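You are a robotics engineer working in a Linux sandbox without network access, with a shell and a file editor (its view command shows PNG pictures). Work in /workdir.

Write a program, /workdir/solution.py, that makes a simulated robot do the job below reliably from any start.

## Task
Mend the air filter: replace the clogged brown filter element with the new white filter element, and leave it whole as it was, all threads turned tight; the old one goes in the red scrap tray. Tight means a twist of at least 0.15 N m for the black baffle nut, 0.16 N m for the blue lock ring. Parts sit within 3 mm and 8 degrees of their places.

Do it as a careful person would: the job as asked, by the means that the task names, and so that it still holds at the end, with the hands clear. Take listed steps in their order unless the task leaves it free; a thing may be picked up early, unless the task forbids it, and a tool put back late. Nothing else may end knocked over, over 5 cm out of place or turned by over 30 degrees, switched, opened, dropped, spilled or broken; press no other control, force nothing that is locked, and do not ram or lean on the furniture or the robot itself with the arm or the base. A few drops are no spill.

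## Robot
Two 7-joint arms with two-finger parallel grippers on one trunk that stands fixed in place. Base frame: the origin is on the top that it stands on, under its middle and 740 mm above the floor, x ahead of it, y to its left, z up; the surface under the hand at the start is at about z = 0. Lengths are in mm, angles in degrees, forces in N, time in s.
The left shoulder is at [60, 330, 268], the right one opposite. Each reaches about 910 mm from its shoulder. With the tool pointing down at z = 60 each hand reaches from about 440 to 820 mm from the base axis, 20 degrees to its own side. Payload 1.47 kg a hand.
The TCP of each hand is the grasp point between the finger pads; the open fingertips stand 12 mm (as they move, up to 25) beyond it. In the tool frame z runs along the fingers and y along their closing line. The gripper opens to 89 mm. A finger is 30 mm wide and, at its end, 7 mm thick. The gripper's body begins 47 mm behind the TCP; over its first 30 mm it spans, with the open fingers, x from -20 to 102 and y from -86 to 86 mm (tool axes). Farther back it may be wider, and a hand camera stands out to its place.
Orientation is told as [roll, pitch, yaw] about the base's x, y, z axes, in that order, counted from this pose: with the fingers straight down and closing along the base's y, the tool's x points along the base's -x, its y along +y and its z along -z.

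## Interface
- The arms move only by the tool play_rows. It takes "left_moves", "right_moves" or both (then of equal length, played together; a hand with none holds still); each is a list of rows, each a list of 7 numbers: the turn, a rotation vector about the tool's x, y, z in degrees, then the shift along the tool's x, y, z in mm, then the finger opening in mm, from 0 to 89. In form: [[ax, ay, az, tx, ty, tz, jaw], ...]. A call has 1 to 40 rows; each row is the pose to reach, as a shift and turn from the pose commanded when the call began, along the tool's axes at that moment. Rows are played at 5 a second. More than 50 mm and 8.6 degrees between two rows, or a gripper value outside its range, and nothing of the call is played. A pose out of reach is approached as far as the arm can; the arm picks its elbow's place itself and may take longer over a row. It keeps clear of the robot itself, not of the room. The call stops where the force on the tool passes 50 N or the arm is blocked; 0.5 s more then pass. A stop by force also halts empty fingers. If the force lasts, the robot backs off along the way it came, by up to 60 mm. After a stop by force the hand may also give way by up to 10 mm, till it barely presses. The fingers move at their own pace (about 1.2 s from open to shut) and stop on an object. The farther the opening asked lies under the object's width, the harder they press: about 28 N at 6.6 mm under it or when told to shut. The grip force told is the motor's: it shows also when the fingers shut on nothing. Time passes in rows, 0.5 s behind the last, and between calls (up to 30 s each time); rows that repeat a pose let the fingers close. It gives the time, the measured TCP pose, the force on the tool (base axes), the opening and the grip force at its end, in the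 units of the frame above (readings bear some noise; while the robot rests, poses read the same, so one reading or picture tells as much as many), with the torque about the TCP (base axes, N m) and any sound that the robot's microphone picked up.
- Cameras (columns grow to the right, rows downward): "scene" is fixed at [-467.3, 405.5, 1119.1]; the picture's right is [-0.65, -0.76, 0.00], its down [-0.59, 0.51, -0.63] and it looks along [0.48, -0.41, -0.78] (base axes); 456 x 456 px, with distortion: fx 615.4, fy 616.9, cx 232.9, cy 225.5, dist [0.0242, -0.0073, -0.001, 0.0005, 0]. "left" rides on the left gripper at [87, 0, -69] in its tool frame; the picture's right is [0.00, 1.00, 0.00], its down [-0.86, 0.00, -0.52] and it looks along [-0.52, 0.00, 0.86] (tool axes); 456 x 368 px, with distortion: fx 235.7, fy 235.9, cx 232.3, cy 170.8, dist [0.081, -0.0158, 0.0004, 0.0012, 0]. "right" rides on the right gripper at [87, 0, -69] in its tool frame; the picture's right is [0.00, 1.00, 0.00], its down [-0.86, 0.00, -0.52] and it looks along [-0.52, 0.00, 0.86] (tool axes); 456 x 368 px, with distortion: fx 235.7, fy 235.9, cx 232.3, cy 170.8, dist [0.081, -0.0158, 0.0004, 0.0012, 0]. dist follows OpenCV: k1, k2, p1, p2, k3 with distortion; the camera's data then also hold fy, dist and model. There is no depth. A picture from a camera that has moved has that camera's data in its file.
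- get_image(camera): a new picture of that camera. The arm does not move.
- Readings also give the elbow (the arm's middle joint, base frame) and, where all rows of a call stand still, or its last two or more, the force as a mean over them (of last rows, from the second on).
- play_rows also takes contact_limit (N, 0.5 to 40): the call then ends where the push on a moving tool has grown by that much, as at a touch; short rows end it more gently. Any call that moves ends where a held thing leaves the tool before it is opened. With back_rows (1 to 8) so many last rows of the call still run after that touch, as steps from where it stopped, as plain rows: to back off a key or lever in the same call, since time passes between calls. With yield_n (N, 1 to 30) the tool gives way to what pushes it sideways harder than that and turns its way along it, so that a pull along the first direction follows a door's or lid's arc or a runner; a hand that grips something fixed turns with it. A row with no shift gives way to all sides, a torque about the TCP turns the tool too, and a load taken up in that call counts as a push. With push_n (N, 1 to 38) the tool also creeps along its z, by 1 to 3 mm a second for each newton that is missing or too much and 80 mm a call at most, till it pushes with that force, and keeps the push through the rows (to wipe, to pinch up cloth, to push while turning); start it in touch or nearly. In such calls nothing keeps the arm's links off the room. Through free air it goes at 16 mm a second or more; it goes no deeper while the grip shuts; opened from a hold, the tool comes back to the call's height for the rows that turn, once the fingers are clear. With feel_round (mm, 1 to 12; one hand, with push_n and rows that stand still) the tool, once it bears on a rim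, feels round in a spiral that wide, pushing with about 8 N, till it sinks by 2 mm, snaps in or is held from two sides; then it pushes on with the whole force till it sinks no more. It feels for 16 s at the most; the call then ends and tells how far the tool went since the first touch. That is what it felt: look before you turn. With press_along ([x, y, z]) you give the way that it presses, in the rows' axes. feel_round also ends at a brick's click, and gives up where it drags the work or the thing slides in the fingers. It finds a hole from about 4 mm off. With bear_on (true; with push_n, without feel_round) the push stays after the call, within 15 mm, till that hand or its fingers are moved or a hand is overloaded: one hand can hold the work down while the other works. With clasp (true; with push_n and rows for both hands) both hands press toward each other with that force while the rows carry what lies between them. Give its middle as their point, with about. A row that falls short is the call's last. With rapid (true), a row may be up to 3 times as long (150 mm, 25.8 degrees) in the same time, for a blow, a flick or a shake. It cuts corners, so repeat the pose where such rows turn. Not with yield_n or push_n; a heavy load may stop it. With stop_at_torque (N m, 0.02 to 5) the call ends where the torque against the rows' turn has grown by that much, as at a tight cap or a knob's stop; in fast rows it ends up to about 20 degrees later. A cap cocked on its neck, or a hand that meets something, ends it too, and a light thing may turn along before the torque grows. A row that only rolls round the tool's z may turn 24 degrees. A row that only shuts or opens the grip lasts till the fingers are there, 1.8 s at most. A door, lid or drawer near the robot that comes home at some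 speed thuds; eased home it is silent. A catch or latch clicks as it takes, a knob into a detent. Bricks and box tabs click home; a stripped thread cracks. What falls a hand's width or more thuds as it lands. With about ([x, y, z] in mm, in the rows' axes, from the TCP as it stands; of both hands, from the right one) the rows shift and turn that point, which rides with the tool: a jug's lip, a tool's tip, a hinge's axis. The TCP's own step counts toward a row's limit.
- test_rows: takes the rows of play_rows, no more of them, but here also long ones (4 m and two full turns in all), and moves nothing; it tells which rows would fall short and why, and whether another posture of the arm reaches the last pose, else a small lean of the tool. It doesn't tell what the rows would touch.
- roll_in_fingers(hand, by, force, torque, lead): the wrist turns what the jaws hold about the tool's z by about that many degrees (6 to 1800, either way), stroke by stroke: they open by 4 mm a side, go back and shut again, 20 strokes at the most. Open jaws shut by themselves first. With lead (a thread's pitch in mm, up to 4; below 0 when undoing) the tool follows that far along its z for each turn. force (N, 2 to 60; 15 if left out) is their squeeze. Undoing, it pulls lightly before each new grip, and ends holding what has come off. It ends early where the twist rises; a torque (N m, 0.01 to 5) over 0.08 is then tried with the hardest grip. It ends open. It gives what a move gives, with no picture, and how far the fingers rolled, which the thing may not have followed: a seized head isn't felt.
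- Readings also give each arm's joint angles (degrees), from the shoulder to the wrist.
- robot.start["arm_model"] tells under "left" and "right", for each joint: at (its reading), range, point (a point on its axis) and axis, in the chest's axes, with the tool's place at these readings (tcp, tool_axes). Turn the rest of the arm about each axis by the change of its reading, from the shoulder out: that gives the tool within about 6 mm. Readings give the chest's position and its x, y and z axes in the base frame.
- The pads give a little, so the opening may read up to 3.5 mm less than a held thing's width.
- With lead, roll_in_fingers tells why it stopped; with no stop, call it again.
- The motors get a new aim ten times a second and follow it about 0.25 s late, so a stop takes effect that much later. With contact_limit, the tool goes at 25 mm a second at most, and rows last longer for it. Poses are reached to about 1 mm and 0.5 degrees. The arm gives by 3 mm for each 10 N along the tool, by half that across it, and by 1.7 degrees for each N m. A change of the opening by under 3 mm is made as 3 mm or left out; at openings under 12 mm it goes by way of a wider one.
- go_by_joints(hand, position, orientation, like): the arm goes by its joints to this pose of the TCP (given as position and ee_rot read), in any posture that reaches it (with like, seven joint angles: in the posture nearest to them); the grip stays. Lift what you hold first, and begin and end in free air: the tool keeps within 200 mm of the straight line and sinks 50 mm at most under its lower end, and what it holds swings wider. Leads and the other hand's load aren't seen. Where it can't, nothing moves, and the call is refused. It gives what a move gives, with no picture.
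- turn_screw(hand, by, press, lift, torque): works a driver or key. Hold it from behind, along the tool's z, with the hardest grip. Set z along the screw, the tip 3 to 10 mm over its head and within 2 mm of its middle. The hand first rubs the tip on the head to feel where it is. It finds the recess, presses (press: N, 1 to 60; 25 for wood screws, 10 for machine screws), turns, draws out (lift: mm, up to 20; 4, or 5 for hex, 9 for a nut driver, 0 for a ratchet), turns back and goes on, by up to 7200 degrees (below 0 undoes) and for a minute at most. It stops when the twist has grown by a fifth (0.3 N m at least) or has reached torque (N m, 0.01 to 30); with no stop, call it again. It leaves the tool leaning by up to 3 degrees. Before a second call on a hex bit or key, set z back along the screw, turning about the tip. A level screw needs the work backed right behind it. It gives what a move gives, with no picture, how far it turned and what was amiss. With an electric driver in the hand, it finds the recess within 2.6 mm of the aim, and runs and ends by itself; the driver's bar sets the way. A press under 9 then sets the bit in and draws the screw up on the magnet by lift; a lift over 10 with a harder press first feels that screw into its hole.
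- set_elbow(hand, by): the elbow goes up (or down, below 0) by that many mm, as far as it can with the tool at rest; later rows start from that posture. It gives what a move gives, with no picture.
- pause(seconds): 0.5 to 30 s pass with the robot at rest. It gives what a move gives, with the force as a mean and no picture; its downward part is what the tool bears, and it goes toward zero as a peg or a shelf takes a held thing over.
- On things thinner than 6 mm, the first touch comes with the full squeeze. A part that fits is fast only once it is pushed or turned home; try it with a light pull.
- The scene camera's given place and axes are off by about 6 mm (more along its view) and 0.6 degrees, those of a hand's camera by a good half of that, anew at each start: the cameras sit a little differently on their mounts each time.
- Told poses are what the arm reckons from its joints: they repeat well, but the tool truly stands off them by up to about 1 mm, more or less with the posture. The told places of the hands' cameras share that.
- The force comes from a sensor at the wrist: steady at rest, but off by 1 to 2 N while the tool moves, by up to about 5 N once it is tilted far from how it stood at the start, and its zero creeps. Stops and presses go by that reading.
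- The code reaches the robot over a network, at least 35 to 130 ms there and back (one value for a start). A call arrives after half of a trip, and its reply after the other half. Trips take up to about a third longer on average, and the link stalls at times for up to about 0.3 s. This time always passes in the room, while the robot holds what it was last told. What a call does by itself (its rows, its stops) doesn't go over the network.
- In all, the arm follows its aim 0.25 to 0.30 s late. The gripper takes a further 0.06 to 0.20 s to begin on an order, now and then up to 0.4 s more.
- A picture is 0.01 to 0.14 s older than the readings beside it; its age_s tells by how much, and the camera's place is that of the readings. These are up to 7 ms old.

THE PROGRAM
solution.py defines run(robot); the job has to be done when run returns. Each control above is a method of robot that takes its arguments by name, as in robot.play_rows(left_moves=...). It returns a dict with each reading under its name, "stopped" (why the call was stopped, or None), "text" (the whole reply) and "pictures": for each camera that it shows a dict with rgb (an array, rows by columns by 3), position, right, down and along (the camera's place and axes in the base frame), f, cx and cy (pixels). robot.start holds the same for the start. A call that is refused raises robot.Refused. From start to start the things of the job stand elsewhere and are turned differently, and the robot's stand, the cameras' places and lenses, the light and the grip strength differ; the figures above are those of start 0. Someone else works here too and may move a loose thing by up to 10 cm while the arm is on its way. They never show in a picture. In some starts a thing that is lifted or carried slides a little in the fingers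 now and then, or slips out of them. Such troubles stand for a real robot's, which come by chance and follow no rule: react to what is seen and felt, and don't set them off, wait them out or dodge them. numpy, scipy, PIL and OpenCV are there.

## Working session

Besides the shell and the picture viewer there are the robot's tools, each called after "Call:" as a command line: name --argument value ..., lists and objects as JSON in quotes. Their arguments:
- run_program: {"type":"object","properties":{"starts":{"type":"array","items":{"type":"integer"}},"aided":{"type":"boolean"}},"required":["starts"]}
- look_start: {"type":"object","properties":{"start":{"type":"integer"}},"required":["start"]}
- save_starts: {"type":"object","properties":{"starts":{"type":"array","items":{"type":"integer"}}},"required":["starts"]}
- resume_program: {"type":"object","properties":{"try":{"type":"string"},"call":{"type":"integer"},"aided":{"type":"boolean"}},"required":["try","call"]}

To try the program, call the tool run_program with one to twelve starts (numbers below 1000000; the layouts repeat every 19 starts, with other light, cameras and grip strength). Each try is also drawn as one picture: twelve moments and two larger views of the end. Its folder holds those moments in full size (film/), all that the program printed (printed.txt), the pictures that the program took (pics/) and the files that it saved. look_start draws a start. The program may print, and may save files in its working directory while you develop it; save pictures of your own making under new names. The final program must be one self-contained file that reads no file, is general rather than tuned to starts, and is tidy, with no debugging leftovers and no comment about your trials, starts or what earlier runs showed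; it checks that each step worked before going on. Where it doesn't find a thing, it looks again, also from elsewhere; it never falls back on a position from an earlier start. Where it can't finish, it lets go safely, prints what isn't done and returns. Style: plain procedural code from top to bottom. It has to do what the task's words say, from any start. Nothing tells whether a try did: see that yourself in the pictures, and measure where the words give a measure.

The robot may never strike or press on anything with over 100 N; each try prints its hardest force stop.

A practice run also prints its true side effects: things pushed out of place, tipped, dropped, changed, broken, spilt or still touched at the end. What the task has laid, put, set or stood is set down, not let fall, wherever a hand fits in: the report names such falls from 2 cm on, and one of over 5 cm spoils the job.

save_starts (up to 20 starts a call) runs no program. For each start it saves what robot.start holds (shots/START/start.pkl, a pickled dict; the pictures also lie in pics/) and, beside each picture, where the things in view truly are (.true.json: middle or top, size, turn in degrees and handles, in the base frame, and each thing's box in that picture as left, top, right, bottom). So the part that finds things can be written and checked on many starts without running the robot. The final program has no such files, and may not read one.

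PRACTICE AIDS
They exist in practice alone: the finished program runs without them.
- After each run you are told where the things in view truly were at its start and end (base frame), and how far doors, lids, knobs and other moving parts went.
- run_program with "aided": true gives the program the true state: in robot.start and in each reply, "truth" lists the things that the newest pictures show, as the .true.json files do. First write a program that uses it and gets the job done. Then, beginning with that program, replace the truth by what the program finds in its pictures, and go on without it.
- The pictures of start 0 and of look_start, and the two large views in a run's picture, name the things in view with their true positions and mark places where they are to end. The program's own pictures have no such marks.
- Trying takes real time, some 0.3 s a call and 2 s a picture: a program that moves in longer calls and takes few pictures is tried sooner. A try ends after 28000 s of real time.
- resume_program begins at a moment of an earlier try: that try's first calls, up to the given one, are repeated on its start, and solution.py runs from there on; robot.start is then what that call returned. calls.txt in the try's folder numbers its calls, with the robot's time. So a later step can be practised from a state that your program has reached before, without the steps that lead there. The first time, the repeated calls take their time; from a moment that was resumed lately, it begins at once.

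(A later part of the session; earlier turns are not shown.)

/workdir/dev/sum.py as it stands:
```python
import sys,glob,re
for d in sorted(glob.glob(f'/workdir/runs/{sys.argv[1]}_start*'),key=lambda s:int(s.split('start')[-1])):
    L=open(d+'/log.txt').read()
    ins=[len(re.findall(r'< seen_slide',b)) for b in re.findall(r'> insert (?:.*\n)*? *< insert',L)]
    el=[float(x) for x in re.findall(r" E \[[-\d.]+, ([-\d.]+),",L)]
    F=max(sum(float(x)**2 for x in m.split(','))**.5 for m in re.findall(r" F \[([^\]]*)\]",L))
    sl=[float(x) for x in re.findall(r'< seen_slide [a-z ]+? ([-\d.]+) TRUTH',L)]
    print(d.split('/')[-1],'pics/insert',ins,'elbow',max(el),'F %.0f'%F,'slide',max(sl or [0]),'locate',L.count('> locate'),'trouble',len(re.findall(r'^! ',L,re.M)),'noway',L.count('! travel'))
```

Call:
run_program --starts '[77,81,65,58,59,78,86,87,88,89,90,91]' --aided true

```text
start 77: the program ran to its end; ended at 1057 s after 589 calls; force stops 0; side effects: none; picture: runs/051_start77/film.png
truly, at the start (base frame, mm): new white filter element middle [121.0, -110.0, 18.0], turned -116.0 degrees; clear filter bowl middle [190.0, -170.0, 95.0], turned -90.0 degrees; grey bowl guard middle [190.0, -170.0, 90.0], turned -90.0 degrees; black baffle nut middle [190.0, -170.0, 95.0], turned -90.0 degrees; blue lock ring middle [190.0, -170.0, 61.0], turned -90.0 degrees; clogged brown filter element middle [190.0, -170.0, 70.0], turned -90.0 degrees; scrap top [305.0, 233.0, 4.0], turned -92.0 degrees; leaflet middle [429.0, -246.0, 133.0], turned -75.0 degrees
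truly, at the end (base frame, mm): new white filter element middle [190.0, -171.0, 70.0], turned -71.0 degrees; clear filter bowl middle [190.0, -170.0, 95.0], turned -90.0 degrees; grey bowl guard middle [191.0, -171.0, 90.0], turned -90.0 degrees; black baffle nut middle [190.0, -170.0, 95.0], turned 13.0 degrees; blue lock ring middle [190.0, -170.0, 61.0], turned -46.0 degrees; clogged brown filter element middle [305.0, 234.0, 22.0], turned -136.0 degrees; scrap top [305.0, 233.0, 4.0], turned -92.0 degrees; leaflet middle [429.0, -246.0, 133.0], turned -75.0 degrees
Trouble: the clogged element slipped out of the fingers.
The baffle nut is tight at 0.28 N m.
The lock ring is tight at 0.55 N m.
The filter is mended.

start 81: the program ran to its end; ended at 1001 s after 541 calls; force stops 0; side effects: none; picture: runs/051_start81/film.png
truly, at the start (base frame, mm): new white filter element middle [102.0, -40.0, 18.0], turned -137.0 degrees; clear filter bowl middle [140.0, -170.0, 95.0], turned -90.0 degrees; grey bowl guard middle [140.0, -170.0, 90.0], turned -90.0 degrees; black baffle nut middle [140.0, -170.0, 95.0], turned -90.0 degrees; blue lock ring middle [140.0, -170.0, 61.0], turned -90.0 degrees; scrap top [288.0, -123.0, 4.0], turned 88.0 degrees; leaflet middle [479.0, -188.0, 133.0], turned -95.0 degrees; red scrap tray middle [288.0, -123.0, 18.0], turned 88.0 degrees
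truly, at the end (base frame, mm): new white filter element middle [139.0, -170.0, 70.0], turned -63.0 degrees; clear filter bowl middle [140.0, -171.0, 95.0], turned -90.0 degrees; grey bowl guard middle [139.0, -170.0, 90.0], turned -90.0 degrees; black baffle nut middle [140.0, -170.0, 95.0], turned 20.0 degrees; blue lock ring middle [140.0, -170.0, 61.0], turned -42.0 degrees; red scrap tray middle [288.0, -123.0, 18.0], turned 88.0 degrees; leaflet middle [479.0, -188.0, 133.0], turned -95.0 degrees
The baffle nut is tight at 0.29 N m.
The lock ring is tight at 0.46 N m.
The filter is mended.

start 65: the program ran to its end; ended at 1103 s after 610 calls; force stops 0; side effects: none; picture: runs/051_start65/film.png
truly, at the start (base frame, mm): new white filter element middle [137.0, -54.0, 18.0], turned -65.0 degrees; clear filter bowl middle [140.0, -220.0, 95.0], turned -90.0 degrees; grey bowl guard middle [140.0, -220.0, 90.0], turned -90.0 degrees; black baffle nut middle [140.0, -220.0, 95.0], turned -90.0 degrees; blue lock ring middle [140.0, -220.0, 61.0], turned -90.0 degrees; scrap top [244.0, 218.0, 4.0], turned -134.0 degrees; leaflet middle [392.0, -267.0, 133.0], turned -79.0 degrees
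truly, at the end (base frame, mm): new white filter element middle [139.0, -220.0, 70.0], turned -21.0 degrees; clear filter bowl middle [140.0, -220.0, 95.0], turned -90.0 degrees; grey bowl guard middle [139.0, -221.0, 90.0], turned -90.0 degrees; black baffle nut middle [140.0, -220.0, 95.0], turned 20.0 degrees; blue lock ring middle [140.0, -220.0, 61.0], turned -43.0 degrees; clogged brown filter element middle [246.0, 218.0, 22.0], turned -90.0 degrees; scrap top [244.0, 218.0, 4.0], turned -134.0 degrees; leaflet middle [392.0, -267.0, 133.0], turned -79.0 degrees
The baffle nut is tight at 0.28 N m.
The lock ring is tight at 0.31 N m.
The filter is mended.

start 58: the program ran to its end; ended at 1021 s after 554 calls; force stops 0; side effects: none; picture: runs/051_start58/film.png
truly, at the start (base frame, mm): new white filter element middle [121.0, -110.0, 18.0], turned -116.0 degrees; clear filter bowl middle [190.0, -170.0, 95.0], turned -90.0 degrees; grey bowl guard middle [190.0, -170.0, 90.0], turned -90.0 degrees; black baffle nut middle [190.0, -170.0, 95.0], turned -90.0 degrees; blue lock ring middle [190.0, -170.0, 61.0], turned -90.0 degrees; clogged brown filter element middle [190.0, -170.0, 70.0], turned -90.0 degrees; leaflet middle [429.0, -246.0, 133.0], turned -75.0 degrees
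truly, at the end (base frame, mm): new white filter element middle [189.0, -170.0, 70.0], turned -161.0 degrees; clear filter bowl middle [190.0, -169.0, 95.0], turned -89.0 degrees; grey bowl guard middle [190.0, -170.0, 90.0], turned -88.0 degrees; black baffle nut middle [190.0, -170.0, 95.0], turned -23.0 degrees; blue lock ring middle [190.0, -170.0, 61.0], turned -46.0 degrees; clogged brown filter element middle [305.0, 234.0, 22.0], turned -90.0 degrees; leaflet middle [429.0, -246.0, 133.0], turned -75.0 degrees
The baffle nut is tight at 0.32 N m.
The lock ring is tight at 0.63 N m.
The filter is mended.

start 59: the program ran to its end; ended at 1054 s after 554 calls; force stops 0; side effects: none; picture: runs/051_start59/film.png
truly, at the start (base frame, mm): new white filter element middle [274.0, 62.0, 18.0], turned -33.0 degrees; clear filter bowl middle [140.0, -120.0, 95.0], turned -90.0 degrees; grey bowl guard middle [140.0, -120.0, 90.0], turned -90.0 degrees; black baffle nut middle [140.0, -120.0, 95.0], turned -90.0 degrees; blue lock ring middle [140.0, -120.0, 61.0], turned -90.0 degrees; scrap top [386.0, 202.0, 4.0], turned -121.0 degrees; leaflet middle [406.0, -256.0, 133.0], turned -75.0 degrees; red scrap tray middle [386.0, 202.0, 18.0], turned -121.0 degrees
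truly, at the end (base frame, mm): new white filter element middle [139.0, -120.0, 70.0], turned -32.0 degrees; clear filter bowl middle [139.0, -120.0, 95.0], turned -90.0 degrees; grey bowl guard middle [139.0, -120.0, 90.0], turned -89.0 degrees; black baffle nut middle [140.0, -120.0, 95.0], turned 12.0 degrees; blue lock ring middle [140.0, -120.0, 61.0], turned -41.0 degrees; clogged brown filter element middle [386.0, 202.0, 22.0], turned 179.0 degrees; scrap top [386.0, 202.0, 4.0], turned -121.0 degrees; leaflet middle [406.0, -256.0, 133.0], turned -75.0 degrees
The baffle nut is tight at 0.30 N m.
The lock ring is tight at 0.40 N m.
The filter is mended.

start 78: the program ran to its end; ended at 1012 s after 525 calls; force stops 0; side effects: none; picture: runs/051_start78/film.png
truly, at the start (base frame, mm): new white filter element middle [274.0, 62.0, 18.0], turned -33.0 degrees; clear filter bowl middle [140.0, -120.0, 95.0], turned -90.0 degrees; grey bowl guard middle [140.0, -120.0, 90.0], turned -90.0 degrees; black baffle nut middle [140.0, -120.0, 95.0], turned -90.0 degrees; blue lock ring middle [140.0, -120.0, 61.0], turned -90.0 degrees; scrap top [386.0, 202.0, 4.0], turned -121.0 degrees; leaflet middle [406.0, -256.0, 133.0], turned -75.0 degrees; red scrap tray middle [386.0, 202.0, 18.0], turned -121.0 degrees; foam crash pad middle [480.0, 400.0, 10.0], turned -89.0 degrees
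truly, at the end (base frame, mm): new white filter element middle [140.0, -120.0, 70.0], turned -32.0 degrees; clear filter bowl middle [139.0, -120.0, 95.0], turned -89.0 degrees; grey bowl guard middle [140.0, -121.0, 90.0], turned -89.0 degrees; black baffle nut middle [140.0, -120.0, 95.0], turned 18.0 degrees; blue lock ring middle [140.0, -120.0, 61.0], turned -39.0 degrees; clogged brown filter element middle [387.0, 202.0, 22.0], turned -90.0 degrees; scrap top [386.0, 202.0, 4.0], turned -121.0 degrees; leaflet middle [406.0, -256.0, 133.0], turned -75.0 degrees
The baffle nut is tight at 0.33 N m.
The lock ring is tight at 0.31 N m.
The filter is mended.

start 86: the program ran to its end; ended at 1007 s after 528 calls; force stops 0; side effects: none; picture: runs/051_start86/film.png
truly, at the start (base frame, mm): new white filter element middle [288.0, -147.0, 18.0], turned 170.0 degrees; clear filter bowl middle [190.0, -170.0, 95.0], turned -90.0 degrees; grey bowl guard middle [190.0, -170.0, 90.0], turned -90.0 degrees; black baffle nut middle [190.0, -170.0, 95.0], turned -90.0 degrees; blue lock ring middle [190.0, -170.0, 61.0], turned -90.0 degrees; scrap top [349.0, 218.0, 4.0], turned -97.0 degrees; leaflet middle [460.0, -203.0, 133.0], turned -98.0 degrees; red scrap tray middle [349.0, 218.0, 18.0], turned -97.0 degrees
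truly, at the end (base frame, mm): new white filter element middle [190.0, -171.0, 70.0], turned -175.0 degrees; clear filter bowl middle [190.0, -171.0, 95.0], turned -90.0 degrees; grey bowl guard middle [190.0, -171.0, 90.0], turned -90.0 degrees; black baffle nut middle [190.0, -170.0, 95.0], turned 17.0 degrees; blue lock ring middle [190.0, -170.0, 61.0], turned -43.0 degrees; leaflet middle [460.0, -203.0, 133.0], turned -98.0 degrees
The baffle nut is tight at 0.29 N m.
The lock ring is tight at 0.53 N m.
The filter is mended.

start 87: the program ran to its end; ended at 1018 s after 533 calls; force stops 0; side effects: none; picture: runs/051_start87/film.png
truly, at the start (base frame, mm): new white filter element middle [374.0, 116.0, 18.0], turned 0.0 degrees; clear filter bowl middle [190.0, -170.0, 95.0], turned -90.0 degrees; grey bowl guard middle [190.0, -170.0, 90.0], turned -90.0 degrees; black baffle nut middle [190.0, -170.0, 95.0], turned -90.0 degrees; blue lock ring middle [190.0, -170.0, 61.0], turned -90.0 degrees; scrap top [156.0, 73.0, 4.0], turned 47.0 degrees; leaflet middle [499.0, -178.0, 133.0], turned -97.0 degrees; red scrap tray middle [156.0, 73.0, 18.0], turned 47.0 degrees
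truly, at the end (base frame, mm): new white filter element middle [189.0, -170.0, 70.0], turned 1.0 degrees; clear filter bowl middle [190.0, -171.0, 95.0], turned -90.0 degrees; grey bowl guard middle [190.0, -171.0, 90.0], turned -90.0 degrees; black baffle nut middle [190.0, -170.0, 95.0], turned 12.0 degrees; blue lock ring middle [190.0, -170.0, 61.0], turned -48.0 degrees; clogged brown filter element middle [157.0, 74.0, 22.0], turned -90.0 degrees; scrap top [156.0, 73.0, 4.0], turned 47.0 degrees; red scrap tray middle [156.0, 73.0, 18.0], turned 47.0 degrees; leaflet middle [499.0, -178.0, 133.0], turned -97.0 degrees
The baffle nut is tight at 0.34 N m.
The lock ring is tight at 0.61 N m.
The filter is mended.

start 88: the program ran to its end; ended at 1032 s after 539 calls; force stops 0; side effects: none; picture: runs/051_start88/film.png
truly, at the start (base frame, mm): new white filter element middle [177.0, -54.0, 18.0], turned -115.0 degrees; clear filter bowl middle [190.0, -170.0, 95.0], turned -90.0 degrees; grey bowl guard middle [190.0, -170.0, 90.0], turned -90.0 degrees; black baffle nut middle [190.0, -170.0, 95.0], turned -90.0 degrees; blue lock ring middle [190.0, -170.0, 61.0], turned -90.0 degrees; scrap top [427.0, 127.0, 4.0], turned -132.0 degrees; leaflet middle [496.0, -306.0, 133.0], turned -73.0 degrees; red scrap tray middle [427.0, 127.0, 18.0], turned -132.0 degrees
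truly, at the end (base frame, mm): new white filter element middle [190.0, -171.0, 70.0], turned -144.0 degrees; clear filter bowl middle [190.0, -171.0, 95.0], turned -90.0 degrees; grey bowl guard middle [191.0, -170.0, 90.0], turned -89.0 degrees; black baffle nut middle [190.0, -170.0, 95.0], turned 18.0 degrees; blue lock ring middle [190.0, -170.0, 61.0], turned -44.0 degrees; clogged brown filter element middle [428.0, 127.0, 22.0], turned -90.0 degrees; leaflet middle [496.0, -306.0, 133.0], turned -73.0 degrees; red scrap tray middle [427.0, 127.0, 18.0], turned -132.0 degrees
The baffle nut is tight at 0.32 N m.
The lock ring is tight at 0.43 N m.
The filter is mended.

start 89: the program ran to its end; ended at 1067 s after 559 calls; force stops 0; side effects: none; picture: runs/051_start89/film.png
truly, at the start (base frame, mm): new white filter element middle [264.0, -67.0, 18.0], turned 43.0 degrees; clear filter bowl middle [190.0, -170.0, 95.0], turned -90.0 degrees; grey bowl guard middle [190.0, -170.0, 90.0], turned -90.0 degrees; black baffle nut middle [190.0, -170.0, 95.0], turned -90.0 degrees; blue lock ring middle [190.0, -170.0, 61.0], turned -90.0 degrees; clogged brown filter element middle [190.0, -170.0, 70.0], turned -90.0 degrees; scrap top [195.0, 94.0, 4.0], turned -11.0 degrees; leaflet middle [453.0, -212.0, 133.0], turned -100.0 degrees
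truly, at the end (base frame, mm): new white filter element middle [190.0, -171.0, 70.0], turned 44.0 degrees; clear filter bowl middle [190.0, -171.0, 95.0], turned -90.0 degrees; grey bowl guard middle [190.0, -171.0, 90.0], turned -90.0 degrees; black baffle nut middle [190.0, -170.0, 95.0], turned 11.0 degrees; blue lock ring middle [190.0, -170.0, 61.0], turned -44.0 degrees; clogged brown filter element middle [196.0, 94.0, 22.0], turned -91.0 degrees; scrap top [195.0, 94.0, 4.0], turned -11.0 degrees; leaflet middle [453.0, -212.0, 133.0], turned -100.0 degrees; red scrap tray middle [195.0, 94.0, 18.0], turned -11.0 degrees
The baffle nut is tight at 0.29 N m.
The lock ring is tight at 0.48 N m.
The filter is mended.

start 90: the program ran to its end; ended at 990 s after 543 calls; force stops 0; side effects: none; picture: runs/051_start90/film.png
truly, at the start (base frame, mm): new white filter element middle [268.0, -11.0, 18.0], turned 74.0 degrees; clear filter bowl middle [140.0, -170.0, 95.0], turned -90.0 degrees; grey bowl guard middle [140.0, -170.0, 90.0], turned -90.0 degrees; black baffle nut middle [140.0, -170.0, 95.0], turned -90.0 degrees; blue lock ring middle [140.0, -170.0, 61.0], turned -90.0 degrees; clogged brown filter element middle [140.0, -170.0, 70.0], turned -90.0 degrees; scrap top [335.0, 234.0, 4.0], turned -101.0 degrees; leaflet middle [410.0, -290.0, 133.0], turned -70.0 degrees; red scrap tray middle [335.0, 234.0, 18.0], turned -101.0 degrees
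truly, at the end (base frame, mm): new white filter element middle [139.0, -171.0, 70.0], turned 74.0 degrees; clear filter bowl middle [140.0, -170.0, 95.0], turned -90.0 degrees; grey bowl guard middle [140.0, -171.0, 90.0], turned -90.0 degrees; black baffle nut middle [140.0, -170.0, 95.0], turned 12.0 degrees; blue lock ring middle [140.0, -170.0, 61.0], turned -43.0 degrees; clogged brown filter element middle [335.0, 234.0, 22.0], turned -90.0 degrees; leaflet middle [410.0, -290.0, 133.0], turned -70.0 degrees
The baffle nut is tight at 0.28 N m.
The lock ring is tight at 0.48 N m.
The filter is mended.

start 91: the program ran to its end; ended at 1024 s after 544 calls; force stops 0; side effects: none; picture: runs/051_start91/film.png
truly, at the start (base frame, mm): new white filter element middle [269.0, 11.0, 18.0], turned 89.0 degrees; clear filter bowl middle [190.0, -220.0, 95.0], turned -90.0 degrees; grey bowl guard middle [190.0, -220.0, 90.0], turned -90.0 degrees; black baffle nut middle [190.0, -220.0, 95.0], turned -90.0 degrees; blue lock ring middle [190.0, -220.0, 61.0], turned -90.0 degrees; scrap top [411.0, 148.0, 4.0], turned -120.0 degrees; leaflet middle [486.0, -172.0, 133.0], turned -92.0 degrees; red scrap tray middle [411.0, 148.0, 18.0], turned -120.0 degrees
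truly, at the end (base frame, mm): new white filter element middle [190.0, -221.0, 70.0], turned 75.0 degrees; clear filter bowl middle [190.0, -220.0, 95.0], turned -90.0 degrees; grey bowl guard middle [190.0, -220.0, 90.0], turned -90.0 degrees; black baffle nut middle [190.0, -220.0, 95.0], turned 18.0 degrees; blue lock ring middle [190.0, -220.0, 61.0], turned -46.0 degrees; clogged brown filter element middle [412.0, 148.0, 22.0], turned -101.0 degrees; leaflet middle [486.0, -172.0, 133.0], turned -92.0 degrees
The baffle nut is tight at 0.34 N m.
The lock ring is tight at 0.47 N m.
The filter is mended.
```

```bash
cd /workdir; python3 dev/sum.py 051; ls dev; cat dev/shim.py; cat dev/e4.py
```

```text
051_start58 pics/insert [3, 3, 3, 3] elbow 342.0 F 6 slide 0.75 locate 1 trouble 0 noway 0
051_start59 pics/insert [3, 3, 3, 3] elbow 364.2 F 5 slide 0.62 locate 0 trouble 0 noway 0
051_start65 pics/insert [5, 3, 3, 3] elbow 343.2 F 5 slide 0.43 locate 0 trouble 0 noway 0
051_start77 pics/insert [4, 3, 3, 3] elbow 341.0 F 7 slide 0.64 locate 1 trouble 1 noway 1
051_start78 pics/insert [3, 3, 3, 3] elbow 381.0 F 6 slide 0.59 locate 0 trouble 0 noway 0
051_start81 pics/insert [3, 3, 4, 3] elbow 344.1 F 6 slide 0.66 locate 0 trouble 0 noway 0
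051_start86 pics/insert [3, 3, 5, 3] elbow 339.1 F 4 slide 0.47 locate 0 trouble 0 noway 0
051_start87 pics/insert [3, 3, 3, 3] elbow 356.0 F 7 slide 0.53 locate 0 trouble 0 noway 0
051_start88 pics/insert [3, 3, 3, 3] elbow 343.1 F 5 slide 0.64 locate 0 trouble 0 noway 0
051_start89 pics/insert [3, 3, 3, 3] elbow 347.1 F 8 slide 0.53 locate 0 trouble 0 noway 0
051_start90 pics/insert [3, 3, 3, 3] elbow 360.1 F 5 slide 0.93 locate 0 trouble 0 noway 0
051_start91 pics/insert [3, 3, 3, 3] elbow 343.2 F 5 slide 0.38 locate 1 trouble 0 noway 0
ang.py
crop.py
e1.py
e10.py
e11.py
e12.py
e13.py
e14.py
e15.py
e16.py
e17.py
e18.py
e19.py
e2.py
e20.py
e21.py
e22.py
e3.py
e4.py
e5.py
e6.py
e7.py
e8.py
e9.py
ed.py
elb.py
g.sh
lib0.py
lib1.py
lib2.py
lib3.py
main.py
main_v1.py
main_v2.py
main_v3.py
mont.py
ov.py
shim.py
slides.py
sum.py
t1.py
t10.py
t11.py
t12.py
t13.py
t14.py
t15.py
t16.py
t17.py
t18.py
t19.py
t2.py
t20.py
t21.py
t22.py
t23.py
t24.py
t3.py
t4.py
t5.py
t6.py
t7.py
t8.py
t9.py
tw.py
vis.py


# ==== development shim ====
import pickle as _pickle, traceback as _tb
_D = Record(n=0, calls=0, depth=0, truth=None, log=None, stack=[])
np.set_printoptions(precision=2, suppress=True, linewidth=220)
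def _say(*a):
    print('  ' * len(_D.stack) + ' '.join(str(x) for x in a), file=_D.log, flush=True)
def _fmt(x):
    if isinstance(x, Record): return getattr(x, 'name', None) or (('view%d' % x.n) if hasattr(x, 'n') else '{' + ' '.join(k + '=' + _fmt(v) for k, v in vars(x).items()) + '}')
    if callable(x): return x.__name__
    if isinstance(x, (tuple, list)): return '(' + ', '.join(_fmt(y) for y in x) + ')' if len(x) < 7 else '[..]'
    if isinstance(x, np.ndarray) and x.size > 8: return 'arr'
    if isinstance(x, float): return '%.2f' % x
    return str(x)
_NAMES = {'bowl guard': 'guard', 'filter bowl': 'clear', 'baffle nut': 'nut', 'clogged element': 'brown', 'new element': 'white'}
def _truth(key):
    for t in _D.truth or []:
        if key in t['name']: return [t.get('centre'), t.get('tilt'), t.get('foot_top_z')]
_MODEL = {'left': {'at': [48.73, 4.29, 0.27, 94.34, -0.04, 81.35, -131.01], 'range': [[-175.0, 175.0], [-116.0, 118.0], [-175.0, 175.0], [-3.0, 181.0], [-175.0, 175.0], [-95.0, 178.0], [-175.0, 175.0]], 'point': [[60.0, 330.0, 0.0], [60.0, 330.0, 0.0], [74.5, 313.5, 292.2], [108.8, 274.0, 288.3], [338.6, 9.7, 313.5], [338.6, 9.7, 313.5], [388.5, -47.7, 216.5]], 'axis': [[0.0, 0.0, -1.0], [0.7516, 0.6596, 0.0], [-0.0494, 0.0563, -0.9972], [0.7547, 0.656, -0.0004], [-0.6486, 0.7462, 0.1502], [0.7548, 0.656, 0.0004], [-0.0005, -0.0001, 1.0]], 'slides': [False, False, False, False, False, False, False], 'tcp': [388.6, -47.7, 66.7], 'tool_axes': [[-1.0, 0.0003, -0.0005], [0.0003, 1.0, 0.0001], [0.0005, 0.0001, -1.0]]}, 'right': {'at': [-66.19, -20.6, 34.08, 109.85, 11.39, 87.49, 145.66], 'range': [[-175.0, 175.0], [-116.0, 118.0], [-175.0, 175.0], [-3.0, 181.0], [-175.0, 175.0], [-95.0, 178.0], [-175.0, 175.0]], 'point': [[60.0, -330.0, 0.0], [60.0, -330.0, 0.0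], [18.4, -235.7, 274.3], [61.7, -261.0, 289.6], [355.6, -443.4, 350.5], [355.6, -443.4, 350.5], [418.3, -486.3, 253.5]], 'axis': [[0.0, 0.0, 1.0], [0.9149, 0.4037, 0.0], [-0.1421, 0.322, 0.936], [0.5461, 0.8142, -0.1972], [0.8247, -0.5638, -0.0437], [0.5644, 0.8255, 0.0002], [0.0002, 0.0001, -1.0]], 'slides': [False, False, False, False, False, False, False], 'tcp': [418.4, -486.2, 103.7], 'tool_axes': [[-1.0, 0.0003, -0.0002], [0.0003, 1.0, 0.0001], [0.0002, 0.0001, -1.0]]}}
class _Proxy:
    def __init__(s, robot): s.r = robot; s.start = dict({'arm_model': _MODEL}, **robot.start); s.Refused = robot.Refused
    def __getattr__(s, name):
        def call(**kw):
            r = getattr(s.r, name)(**kw); _D.calls += 1
            if name == 'get_image':
                _D.n += 1; _D.truth = r.get('truth')
                _pickle.dump({'pic': r['pictures']['left'], 'r': {k: v for k, v in job.reply.items() if k not in ('pictures', 'truth')}, 'truth': _D.truth, 'mount': job.mount, 'axis': job.axis,
                              'held': job.held and dict(vars(job.held), part=job.held.part.name), 'stack': list(_D.stack), 'undone': RING_THREAD.undone, 'feet': {p.name: p.foot for p in PARTS}, 'tray': (TRAY.middle, getattr(TRAY, 'corners', None))}, open('%03d_%s.pkl' % (_D.n, _D.stack[-1].split()[0] if _D.stack else ''), 'wb'))
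                _say('#%d picture %d' % (_D.calls, _D.n))
            elif name == 'test_rows':
                if 'every row is in reach' not in r['text']: _say('#%d test:' % _D.calls, r['text'][:160].replace('\n', ' '))
            else:
                extra = ' / '.join(l for l in r['text'].split('\n') if not l.startswith(('left_', 'right_', 'time_s', 'chest', 'left joints', 'right joints', 'head pan')))
                rows = kw.get('left_moves') or []
                _say('#%d' % _D.calls, name[:4], len(rows), 't', r['time_s'], r['left_position'], r['left_ee_rot'], 'F', r['left_contact_force'], 'T', r['left_torque'], 'w', r['left_gripper_width'], r['left_grasp_force'], 'E', r['left_elbow'], extra[:150])
            return r
        return call
def _wrap(name):
    f = globals().get(name)
    if f is None: return
    def g(*a, **k):
        if name != 'fit_resting': _say('>', name, *[_fmt(x) for x in a])
        _D.stack.append(name + ' ' + ' '.join(_fmt(x) for x in a if isinstance(x, Record) and hasattr(x, 'name')))
        try: r = f(*a, **k)
        except Trouble as e:
            _D.stack.pop(); _say('!', name, e); raise
        except job.robot.Refused as e:
            _D.stack.pop(); _say('!', name, 'REFUSED', e); raise
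        _D.stack.pop(); more = ''
        part = next((x for x in a if isinstance(x, Record) and hasattr(x, 'section')), job.held and job.held.part)
        if name in ('spot_standing', 'seen_slide', 'insert', 'scrap', 'best_rest', 'locate', 'seen_height', 'see_again') and part: more = 'TRUTH %s' % _truth(_NAMES[part.name])
        if name in ('see_again', 'locate') and part.foot is not None: more += ' mid %s tilt %.0f' % (middle_of(part, part.foot, part.axis), tilt_of(part.axis))
        if name == 'seen_slide': more += ' held %s %.1f foot %s' % (job.held.foot, job.held.pitch, held_foot())
        if name in ('spot_tray', 'scrap'): more += ' TRAY %s %s' % (TRAY.middle, _truth('tray'))
        if name == 'screw_on': more = 'TRUTH ring %s nut %s' % (_truth('ring'), _truth('nut'))
        if name == 'calibrate': more = 'axis %s mount %s TRUTH %s' % (job.axis, job.mount, _truth('ring'))
        if name == 'fit_resting' and not (_D.stack and _D.stack[-1].startswith('see_again')): return r
        if r is not None or more: _say('<', name, _fmt(part) if part else '', _fmt(r), more)
        return r
    g.__name__ = name; globals()[name] = g
for _n in ('survey calibrate unscrew screw_on take pick_up hover_over choose_grip seen_slide locate best_rest spot_standing spot_tray free_spot set_aside scrap insert lower_onto let_go travel seen_height see_again fit_resting wrench run_down free_from_catch back_off stand_down').split(): _wrap(_n)
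_look = look
def look():
    v = _look(); v.n = _D.n; return v
_run = run
def run(robot):
    _D.log = open('log.txt', 'w'); _D.n = _D.calls = 0; _D.stack = []
    try: _run(_Proxy(robot))
    except Exception:
        _say(_tb.format_exc()); print(_tb.format_exc()[-600:])
# slips put in by the harness: the fingers open a little behind the program's back
_pick=pick_up
def pick_up(part):
    _pick(part)
    key=(part.name,[s.split()[0] for s in _D.stack][0] if _D.stack else '')
    if key not in _D.done and job.held.upright:
        _D.done.add(key)
        if _D.want(key): _D.armed=int(_D.rng.integers(1,4))
_get=_Proxy.__getattr__
def _slipping(s,name):
    call=_get(s,name)
    def g(**kw):
        if name=='go_by_joints' and _D.armed and job.held:
            _D.armed-=1
            if not _D.armed or kw['position'][2]<job.pose[2]-20:
                _D.armed=0
                d=(np.array(kw['position'])-job.pose[:3])*[1,1,0]; d=unit(d)@job.axes*_D.rng.choice([0,0,3,8])
                s.r.play_rows(left_moves=[[0,0,0,*(d*k),job.held.width+3] for k in range(1,7)])
                r=s.r.play_rows(left_moves=[[0,0,0,*(-d*k),job.jaw] for k in range(1,7)])
                _say('SLIP',job.held.part.name,job.pose,np.linalg.norm(d)); print('slip',job.held.part.name,job.pose[:3].round())
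                return r
        return call(**kw)
    return g
_Proxy.__getattr__=_slipping
_go=_run
def _run(robot):
    _D.rng=np.random.default_rng(int(abs(robot.start['left_position'][0]*10))+SEED); _D.done=set(); _D.armed=0
    _D.want=lambda key:_D.rng.random()<CHANCE
    _go(robot)
SEED,CHANCE=1,0.6
```

View /workdir/runs/051_start77/film.png

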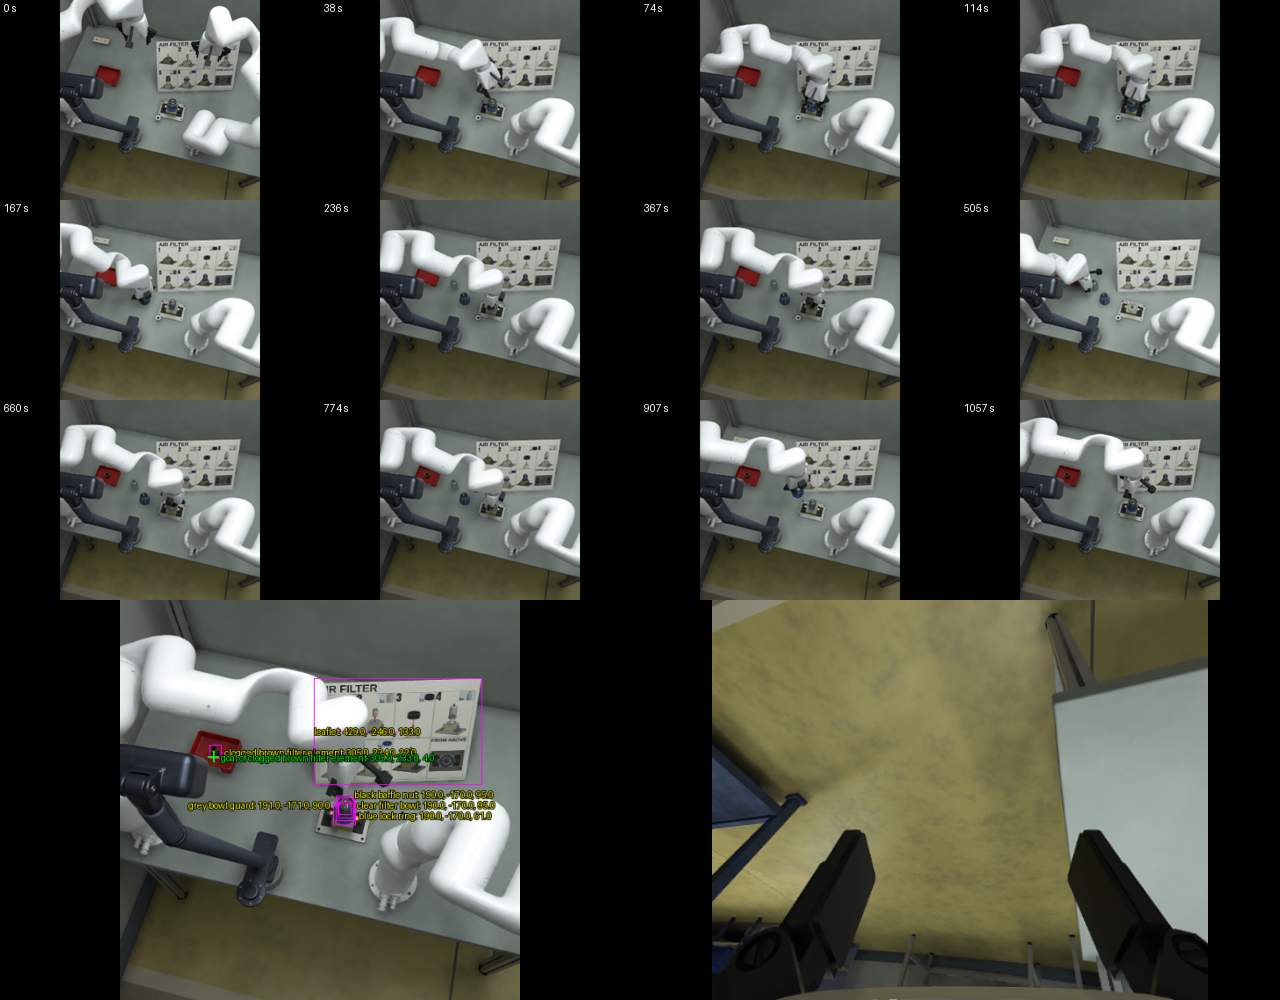

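```bash
cd /workdir; awk 'length>120{print FILENAME": "FNR}' dev/main.py; python3 -m pyflakes dev/main.py 2>&1 | head; python3 - <<'E'
import ast,re
src=open('/workdir/dev/main.py').read()
t=ast.parse(src)
names=[n.name for n in t.body if isinstance(n,(ast.FunctionDef,ast.ClassDef))]+[x.id for n in t.body if isinstance(n,ast.Assign) for x in n.targets if isinstance(x,ast.Name)]
for n in names:
    if len(re.findall(r'\b'+n+r'\b',src))<2: print('unused',n)
print(re.findall(r'.*(?:truth|open\(|pickle|start \d).*',src))
E
cp dev/main.py dev/main_v4.py; cp dev/main.py solution.py; grep -n "SLIP\|slipped\|locate\|NoWay\|^ *!" runs/051_start77/log.txt | cut -c1-200 | head -20
```

```text
python3.13: No module named pyflakes
[]
370:  ! travel the clogged element slipped out of the fingers
371:! scrap the clogged element slipped out of the fingers
375:  > locate clogged element
391:  < locate clogged element None TRUTH [[250.0, 108.0, 18.0], 0, [0.0, 36.0]] mid [251.   107.39  18.  ] tilt 0
```

Call:
run_program --starts '[100,101,102,103,104,105,106,107,108,109,110,111]' --aided false

```text
start 100: the program ran to its end; ended at 982 s after 524 calls; force stops 0; side effects: none; picture: runs/052_start100/film.png
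truly, at the start (base frame, mm): new white filter element middle [102.0, -40.0, 18.0], turned -137.0 degrees; clear filter bowl middle [140.0, -170.0, 95.0], turned -90.0 degrees; grey bowl guard middle [140.0, -170.0, 90.0], turned -90.0 degrees; black baffle nut middle [140.0, -170.0, 95.0], turned -90.0 degrees; blue lock ring middle [140.0, -170.0, 61.0], turned -90.0 degrees; scrap top [288.0, -123.0, 4.0], turned 88.0 degrees; leaflet middle [479.0, -188.0, 133.0], turned -95.0 degrees; red scrap tray middle [288.0, -123.0, 18.0], turned 88.0 degrees
truly, at the end (base frame, mm): new white filter element middle [140.0, -171.0, 70.0], turned -77.0 degrees; clear filter bowl middle [140.0, -170.0, 95.0], turned -90.0 degrees; grey bowl guard middle [139.0, -171.0, 90.0], turned -89.0 degrees; black baffle nut middle [140.0, -170.0, 95.0], turned 17.0 degrees; blue lock ring middle [140.0, -170.0, 61.0], turned -43.0 degrees; clogged brown filter element middle [290.0, -123.0, 22.0], turned -90.0 degrees; scrap top [288.0, -123.0, 4.0], turned 88.0 degrees; red scrap tray middle [288.0, -123.0, 18.0], turned 88.0 degrees; leaflet middle [479.0, -188.0, 133.0], turned -95.0 degrees
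The baffle nut is tight at 0.28 N m.
The lock ring is tight at 0.58 N m.
The filter is mended.

start 101: the program ran to its end; ended at 1027 s after 552 calls; force stops 0; side effects: none; picture: runs/052_start101/film.png
truly, at the start (base frame, mm): new white filter element middle [180.0, 49.0, 18.0], turned 54.0 degrees; clear filter bowl middle [190.0, -70.0, 95.0], turned -90.0 degrees; grey bowl guard middle [190.0, -70.0, 90.0], turned -90.0 degrees; black baffle nut middle [190.0, -70.0, 95.0], turned -90.0 degrees; blue lock ring middle [190.0, -70.0, 61.0], turned -90.0 degrees; clogged brown filter element middle [190.0, -70.0, 70.0], turned -90.0 degrees; scrap top [339.0, 263.0, 4.0], turned -94.0 degrees; leaflet middle [453.0, -180.0, 133.0], turned -77.0 degrees; red scrap tray middle [339.0, 263.0, 18.0], turned -94.0 degrees
truly, at the end (base frame, mm): new white filter element middle [190.0, -71.0, 70.0], turned 54.0 degrees; clear filter bowl middle [190.0, -71.0, 95.0], turned -90.0 degrees; grey bowl guard middle [191.0, -71.0, 90.0], turned -89.0 degrees; black baffle nut middle [190.0, -70.0, 95.0], turned 9.0 degrees; blue lock ring middle [190.0, -70.0, 61.0], turned -43.0 degrees; clogged brown filter element middle [340.0, 264.0, 22.0], turned -90.0 degrees; scrap top [339.0, 263.0, 4.0], turned -94.0 degrees; leaflet middle [453.0, -180.0, 133.0], turned -77.0 degrees; red scrap tray middle [339.0, 263.0, 18.0], turned -94.0 degrees
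The baffle nut is tight at 0.36 N m.
The lock ring is tight at 0.47 N m.
The filter is mended.

start 102: the program ran to its end; ended at 1058 s after 552 calls; force stops 0; side effects: none; picture: runs/052_start102/film.png
truly, at the start (base frame, mm): new white filter element middle [174.0, -289.0, 18.0], turned -33.0 degrees; clear filter bowl middle [140.0, -170.0, 95.0], turned -90.0 degrees; grey bowl guard middle [140.0, -170.0, 90.0], turned -90.0 degrees; black baffle nut middle [140.0, -170.0, 95.0], turned -90.0 degrees; blue lock ring middle [140.0, -170.0, 61.0], turned -90.0 degrees; scrap top [212.0, 109.0, 4.0], turned -132.0 degrees; leaflet middle [396.0, -236.0, 133.0], turned -90.0 degrees; red scrap tray middle [212.0, 109.0, 18.0], turned -132.0 degrees
truly, at the end (base frame, mm): new white filter element middle [140.0, -170.0, 70.0], turned -32.0 degrees; clear filter bowl middle [140.0, -170.0, 95.0], turned -90.0 degrees; grey bowl guard middle [139.0, -170.0, 90.0], turned -90.0 degrees; black baffle nut middle [140.0, -170.0, 95.0], turned 4.0 degrees; blue lock ring middle [140.0, -170.0, 61.0], turned -43.0 degrees; clogged brown filter element middle [214.0, 109.0, 22.0], turned -90.0 degrees; scrap top [212.0, 109.0, 4.0], turned -132.0 degrees; leaflet middle [396.0, -236.0, 133.0], turned -90.0 degrees; red scrap tray middle [212.0, 109.0, 18.0], turned -132.0 degrees
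The baffle nut is tight at 0.34 N m.
The lock ring is tight at 0.60 N m.
The filter is mended.

start 103: the program ran to its end; ended at 1750 s after 981 calls; force stops 0; side effects: none; picture: runs/052_start103/film.png
truly, at the start (base frame, mm): new white filter element middle [137.0, -54.0, 18.0], turned -65.0 degrees; clear filter bowl middle [140.0, -220.0, 95.0], turned -90.0 degrees; grey bowl guard middle [140.0, -220.0, 90.0], turned -90.0 degrees; black baffle nut middle [140.0, -220.0, 95.0], turned -90.0 degrees; blue lock ring middle [140.0, -220.0, 61.0], turned -90.0 degrees; scrap top [244.0, 218.0, 4.0], turned -134.0 degrees; leaflet middle [392.0, -267.0, 133.0], turned -79.0 degrees; red scrap tray middle [244.0, 218.0, 18.0], turned -134.0 degrees
truly, at the end (base frame, mm): new white filter element middle [140.0, -221.0, 70.0], turned -27.0 degrees; clear filter bowl middle [140.0, -221.0, 95.0], turned -89.0 degrees; grey bowl guard middle [141.0, -221.0, 90.0], turned -88.0 degrees; black baffle nut middle [140.0, -220.0, 95.0], turned 21.0 degrees; blue lock ring middle [140.0, -220.0, 65.0], turned 152.0 degrees; clogged brown filter element middle [247.0, 219.0, 22.0], turned -90.0 degrees; scrap top [244.0, 218.0, 4.0], turned -134.0 degrees; leaflet middle [392.0, -267.0, 133.0], turned -79.0 degrees
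The baffle nut is tight at 0.30 N m.
Trouble: the lock ring jams before it is home.
Trouble: the lock ring jams before it is home.
Trouble: the lock ring jams before it is home.
Trouble: the lock ring jams before it is home.
Trouble: the lock ring jams before it is home.
Trouble: the lock ring jams before it is home.
Trouble: the lock ring jams before it is home.
Not done: fit the bowl guard and screw the lock ring on tight.

start 104: the program ran to its end; ended at 990 s after 525 calls; force stops 0; side effects: none; picture: runs/052_start104/film.png
truly, at the start (base frame, mm): new white filter element middle [235.0, 55.0, 18.0], turned -58.0 degrees; clear filter bowl middle [190.0, -220.0, 95.0], turned -90.0 degrees; grey bowl guard middle [190.0, -220.0, 90.0], turned -90.0 degrees; black baffle nut middle [190.0, -220.0, 95.0], turned -90.0 degrees; blue lock ring middle [190.0, -220.0, 61.0], turned -90.0 degrees; scrap top [264.0, 210.0, 4.0], turned -75.0 degrees; leaflet middle [450.0, -301.0, 133.0], turned -94.0 degrees; red scrap tray middle [264.0, 210.0, 18.0], turned -75.0 degrees
truly, at the end (base frame, mm): new white filter element middle [190.0, -220.0, 70.0], turned -58.0 degrees; clear filter bowl middle [190.0, -220.0, 95.0], turned -90.0 degrees; grey bowl guard middle [190.0, -220.0, 90.0], turned -89.0 degrees; black baffle nut middle [190.0, -220.0, 95.0], turned 13.0 degrees; blue lock ring middle [190.0, -220.0, 61.0], turned -46.0 degrees; clogged brown filter element middle [268.0, 212.0, 22.0], turned -90.0 degrees; scrap top [264.0, 210.0, 4.0], turned -75.0 degrees; leaflet middle [450.0, -301.0, 133.0], turned -94.0 degrees
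The baffle nut is tight at 0.29 N m.
The lock ring is tight at 0.49 N m.
The filter is mended.

start 105: the program ran to its end; ended at 984 s after 525 calls; force stops 0; side effects: none; picture: runs/052_start105/film.png
truly, at the start (base frame, mm): new white filter element middle [288.0, -147.0, 18.0], turned 170.0 degrees; clear filter bowl middle [190.0, -170.0, 95.0], turned -90.0 degrees; grey bowl guard middle [190.0, -170.0, 90.0], turned -90.0 degrees; black baffle nut middle [190.0, -170.0, 95.0], turned -90.0 degrees; blue lock ring middle [190.0, -170.0, 61.0], turned -90.0 degrees; scrap top [349.0, 218.0, 4.0], turned -97.0 degrees; leaflet middle [460.0, -203.0, 133.0], turned -98.0 degrees; red scrap tray middle [349.0, 218.0, 18.0], turned -97.0 degrees
truly, at the end (base frame, mm): new white filter element middle [190.0, -171.0, 70.0], turned -175.0 degrees; clear filter bowl middle [190.0, -171.0, 95.0], turned -90.0 degrees; grey bowl guard middle [190.0, -170.0, 90.0], turned -89.0 degrees; black baffle nut middle [190.0, -170.0, 95.0], turned 9.0 degrees; blue lock ring middle [190.0, -170.0, 61.0], turned -43.0 degrees; leaflet middle [460.0, -203.0, 133.0], turned -98.0 degrees
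The baffle nut is tight at 0.28 N m.
The lock ring is tight at 0.30 N m.
The filter is mended.

start 106: the program ran to its end; ended at 992 s after 534 calls; force stops 0; side effects: none; picture: runs/052_start106/film.png
truly, at the start (base frame, mm): new white filter element middle [374.0, 116.0, 18.0], turned 0.0 degrees; clear filter bowl middle [190.0, -170.0, 95.0], turned -90.0 degrees; grey bowl guard middle [190.0, -170.0, 90.0], turned -90.0 degrees; black baffle nut middle [190.0, -170.0, 95.0], turned -90.0 degrees; blue lock ring middle [190.0, -170.0, 61.0], turned -90.0 degrees; scrap top [156.0, 73.0, 4.0], turned 47.0 degrees; leaflet middle [500.0, -178.0, 133.0], turned -97.0 degrees
truly, at the end (base frame, mm): new white filter element middle [190.0, -170.0, 70.0], turned 1.0 degrees; clear filter bowl middle [190.0, -170.0, 95.0], turned -90.0 degrees; grey bowl guard middle [189.0, -170.0, 90.0], turned -90.0 degrees; black baffle nut middle [190.0, -170.0, 95.0], turned 6.0 degrees; blue lock ring middle [190.0, -170.0, 61.0], turned -42.0 degrees; clogged brown filter element middle [156.0, 74.0, 22.0], turned -90.0 degrees; scrap top [156.0, 73.0, 4.0], turned 47.0 degrees; red scrap tray middle [156.0, 73.0, 18.0], turned 47.0 degrees; leaflet middle [500.0, -178.0, 133.0], turned -97.0 degrees
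The baffle nut is tight at 0.29 N m.
The lock ring is tight at 0.52 N m.
The filter is mended.

start 107: the program ran to its end; ended at 1030 s after 553 calls; force stops 0; side effects: none; picture: runs/052_start107/film.png
truly, at the start (base frame, mm): new white filter element middle [177.0, -54.0, 18.0], turned -115.0 degrees; clear filter bowl middle [190.0, -170.0, 95.0], turned -90.0 degrees; grey bowl guard middle [190.0, -170.0, 90.0], turned -90.0 degrees; black baffle nut middle [190.0, -170.0, 95.0], turned -90.0 degrees; blue lock ring middle [190.0, -170.0, 61.0], turned -90.0 degrees; clogged brown filter element middle [190.0, -170.0, 70.0], turned -90.0 degrees; scrap top [427.0, 127.0, 4.0], turned -132.0 degrees; leaflet middle [496.0, -306.0, 133.0], turned -73.0 degrees; red scrap tray middle [427.0, 127.0, 18.0], turned -132.0 degrees
truly, at the end (base frame, mm): new white filter element middle [190.0, -171.0, 70.0], turned -102.0 degrees; clear filter bowl middle [190.0, -171.0, 95.0], turned -90.0 degrees; grey bowl guard middle [190.0, -170.0, 90.0], turned -89.0 degrees; black baffle nut middle [190.0, -170.0, 95.0], turned 14.0 degrees; blue lock ring middle [190.0, -170.0, 61.0], turned -45.0 degrees; leaflet middle [496.0, -306.0, 133.0], turned -73.0 degrees
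The baffle nut is tight at 0.29 N m.
The lock ring is tight at 0.44 N m.
The filter is mended.

start 108: the program ran to its end; ended at 977 s after 538 calls; force stops 0; side effects: none; picture: runs/052_start108/film.png
truly, at the start (base frame, mm): new white filter element middle [264.0, -67.0, 18.0], turned 43.0 degrees; clear filter bowl middle [190.0, -170.0, 95.0], turned -90.0 degrees; grey bowl guard middle [190.0, -170.0, 90.0], turned -90.0 degrees; black baffle nut middle [190.0, -170.0, 95.0], turned -90.0 degrees; blue lock ring middle [190.0, -170.0, 61.0], turned -90.0 degrees; scrap top [195.0, 94.0, 4.0], turned -11.0 degrees; leaflet middle [453.0, -212.0, 133.0], turned -100.0 degrees; red scrap tray middle [195.0, 94.0, 18.0], turned -11.0 degrees
truly, at the end (base frame, mm): new white filter element middle [189.0, -170.0, 70.0], turned 44.0 degrees; clear filter bowl middle [190.0, -170.0, 95.0], turned -90.0 degrees; grey bowl guard middle [189.0, -170.0, 90.0], turned -90.0 degrees; black baffle nut middle [190.0, -170.0, 95.0], turned 17.0 degrees; blue lock ring middle [190.0, -170.0, 61.0], turned -42.0 degrees; clogged brown filter element middle [196.0, 96.0, 22.0], turned -102.0 degrees; scrap top [195.0, 94.0, 4.0], turned -11.0 degrees; leaflet middle [453.0, -212.0, 133.0], turned -100.0 degrees; red scrap tray middle [195.0, 94.0, 18.0], turned -11.0 degrees
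The baffle nut is tight at 0.29 N m.
The lock ring is tight at 0.31 N m.
The filter is mended.

start 109: the program ran to its end; ended at 1012 s after 541 calls; force stops 0; side effects: none; picture: runs/052_start109/film.png
truly, at the start (base frame, mm): new white filter element middle [268.0, -11.0, 18.0], turned 74.0 degrees; clear filter bowl middle [140.0, -170.0, 95.0], turned -90.0 degrees; grey bowl guard middle [140.0, -170.0, 90.0], turned -90.0 degrees; black baffle nut middle [140.0, -170.0, 95.0], turned -90.0 degrees; blue lock ring middle [140.0, -170.0, 61.0], turned -90.0 degrees; scrap top [335.0, 234.0, 4.0], turned -101.0 degrees; leaflet middle [410.0, -290.0, 133.0], turned -70.0 degrees; red scrap tray middle [335.0, 234.0, 18.0], turned -101.0 degrees
truly, at the end (base frame, mm): new white filter element middle [140.0, -171.0, 70.0], turned 75.0 degrees; clear filter bowl middle [140.0, -170.0, 95.0], turned -89.0 degrees; grey bowl guard middle [140.0, -170.0, 90.0], turned -89.0 degrees; black baffle nut middle [140.0, -170.0, 95.0], turned 16.0 degrees; blue lock ring middle [140.0, -170.0, 61.0], turned -41.0 degrees; leaflet middle [410.0, -290.0, 133.0], turned -70.0 degrees
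The baffle nut is tight at 0.31 N m.
The lock ring is tight at 0.41 N m.
The filter is mended.

start 110: the program ran to its end; ended at 989 s after 532 calls; force stops 0; side effects: none; picture: runs/052_start110/film.png
truly, at the start (base frame, mm): new white filter element middle [269.0, 12.0, 18.0], turned 89.0 degrees; clear filter bowl middle [190.0, -220.0, 95.0], turned -90.0 degrees; grey bowl guard middle [190.0, -220.0, 90.0], turned -90.0 degrees; black baffle nut middle [190.0, -220.0, 95.0], turned -90.0 degrees; blue lock ring middle [190.0, -220.0, 61.0], turned -90.0 degrees; scrap top [411.0, 148.0, 4.0], turned -120.0 degrees; leaflet middle [486.0, -172.0, 133.0], turned -92.0 degrees; red scrap tray middle [411.0, 148.0, 18.0], turned -120.0 degrees
truly, at the end (base frame, mm): new white filter element middle [190.0, -220.0, 70.0], turned 89.0 degrees; clear filter bowl middle [190.0, -220.0, 95.0], turned -90.0 degrees; grey bowl guard middle [189.0, -220.0, 90.0], turned -89.0 degrees; black baffle nut middle [190.0, -220.0, 95.0], turned 9.0 degrees; blue lock ring middle [190.0, -220.0, 61.0], turned -45.0 degrees; leaflet middle [486.0, -172.0, 133.0], turned -92.0 degrees
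The baffle nut is tight at 0.30 N m.
The lock ring is tight at 0.47 N m.
The filter is mended.

start 111: the program ran to its end; ended at 1054 s after 540 calls; force stops 0; side effects: none; picture: runs/052_start111/film.png
truly, at the start (base frame, mm): new white filter element middle [331.0, -57.0, 18.0], turned 66.0 degrees; clear filter bowl middle [190.0, -220.0, 95.0], turned -90.0 degrees; grey bowl guard middle [190.0, -220.0, 90.0], turned -90.0 degrees; black baffle nut middle [190.0, -220.0, 95.0], turned -90.0 degrees; blue lock ring middle [190.0, -220.0, 61.0], turned -90.0 degrees; scrap top [497.0, 78.0, 4.0], turned -141.0 degrees; red scrap tray middle [497.0, 78.0, 18.0], turned -141.0 degrees; leaflet middle [506.0, -260.0, 133.0], turned -96.0 degrees
truly, at the end (base frame, mm): new white filter element middle [189.0, -220.0, 70.0], turned 65.0 degrees; clear filter bowl middle [190.0, -220.0, 95.0], turned -89.0 degrees; grey bowl guard middle [189.0, -220.0, 90.0], turned -91.0 degrees; black baffle nut middle [190.0, -220.0, 95.0], turned 10.0 degrees; blue lock ring middle [190.0, -220.0, 61.0], turned -43.0 degrees; clogged brown filter element middle [497.0, 80.0, 22.0], turned -102.0 degrees; scrap top [497.0, 78.0, 4.0], turned -141.0 degrees; leaflet middle [506.0, -260.0, 133.0], turned -96.0 degrees
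The baffle nut is tight at 0.29 N m.
The lock ring is tight at 0.52 N m.
The filter is mended.
```

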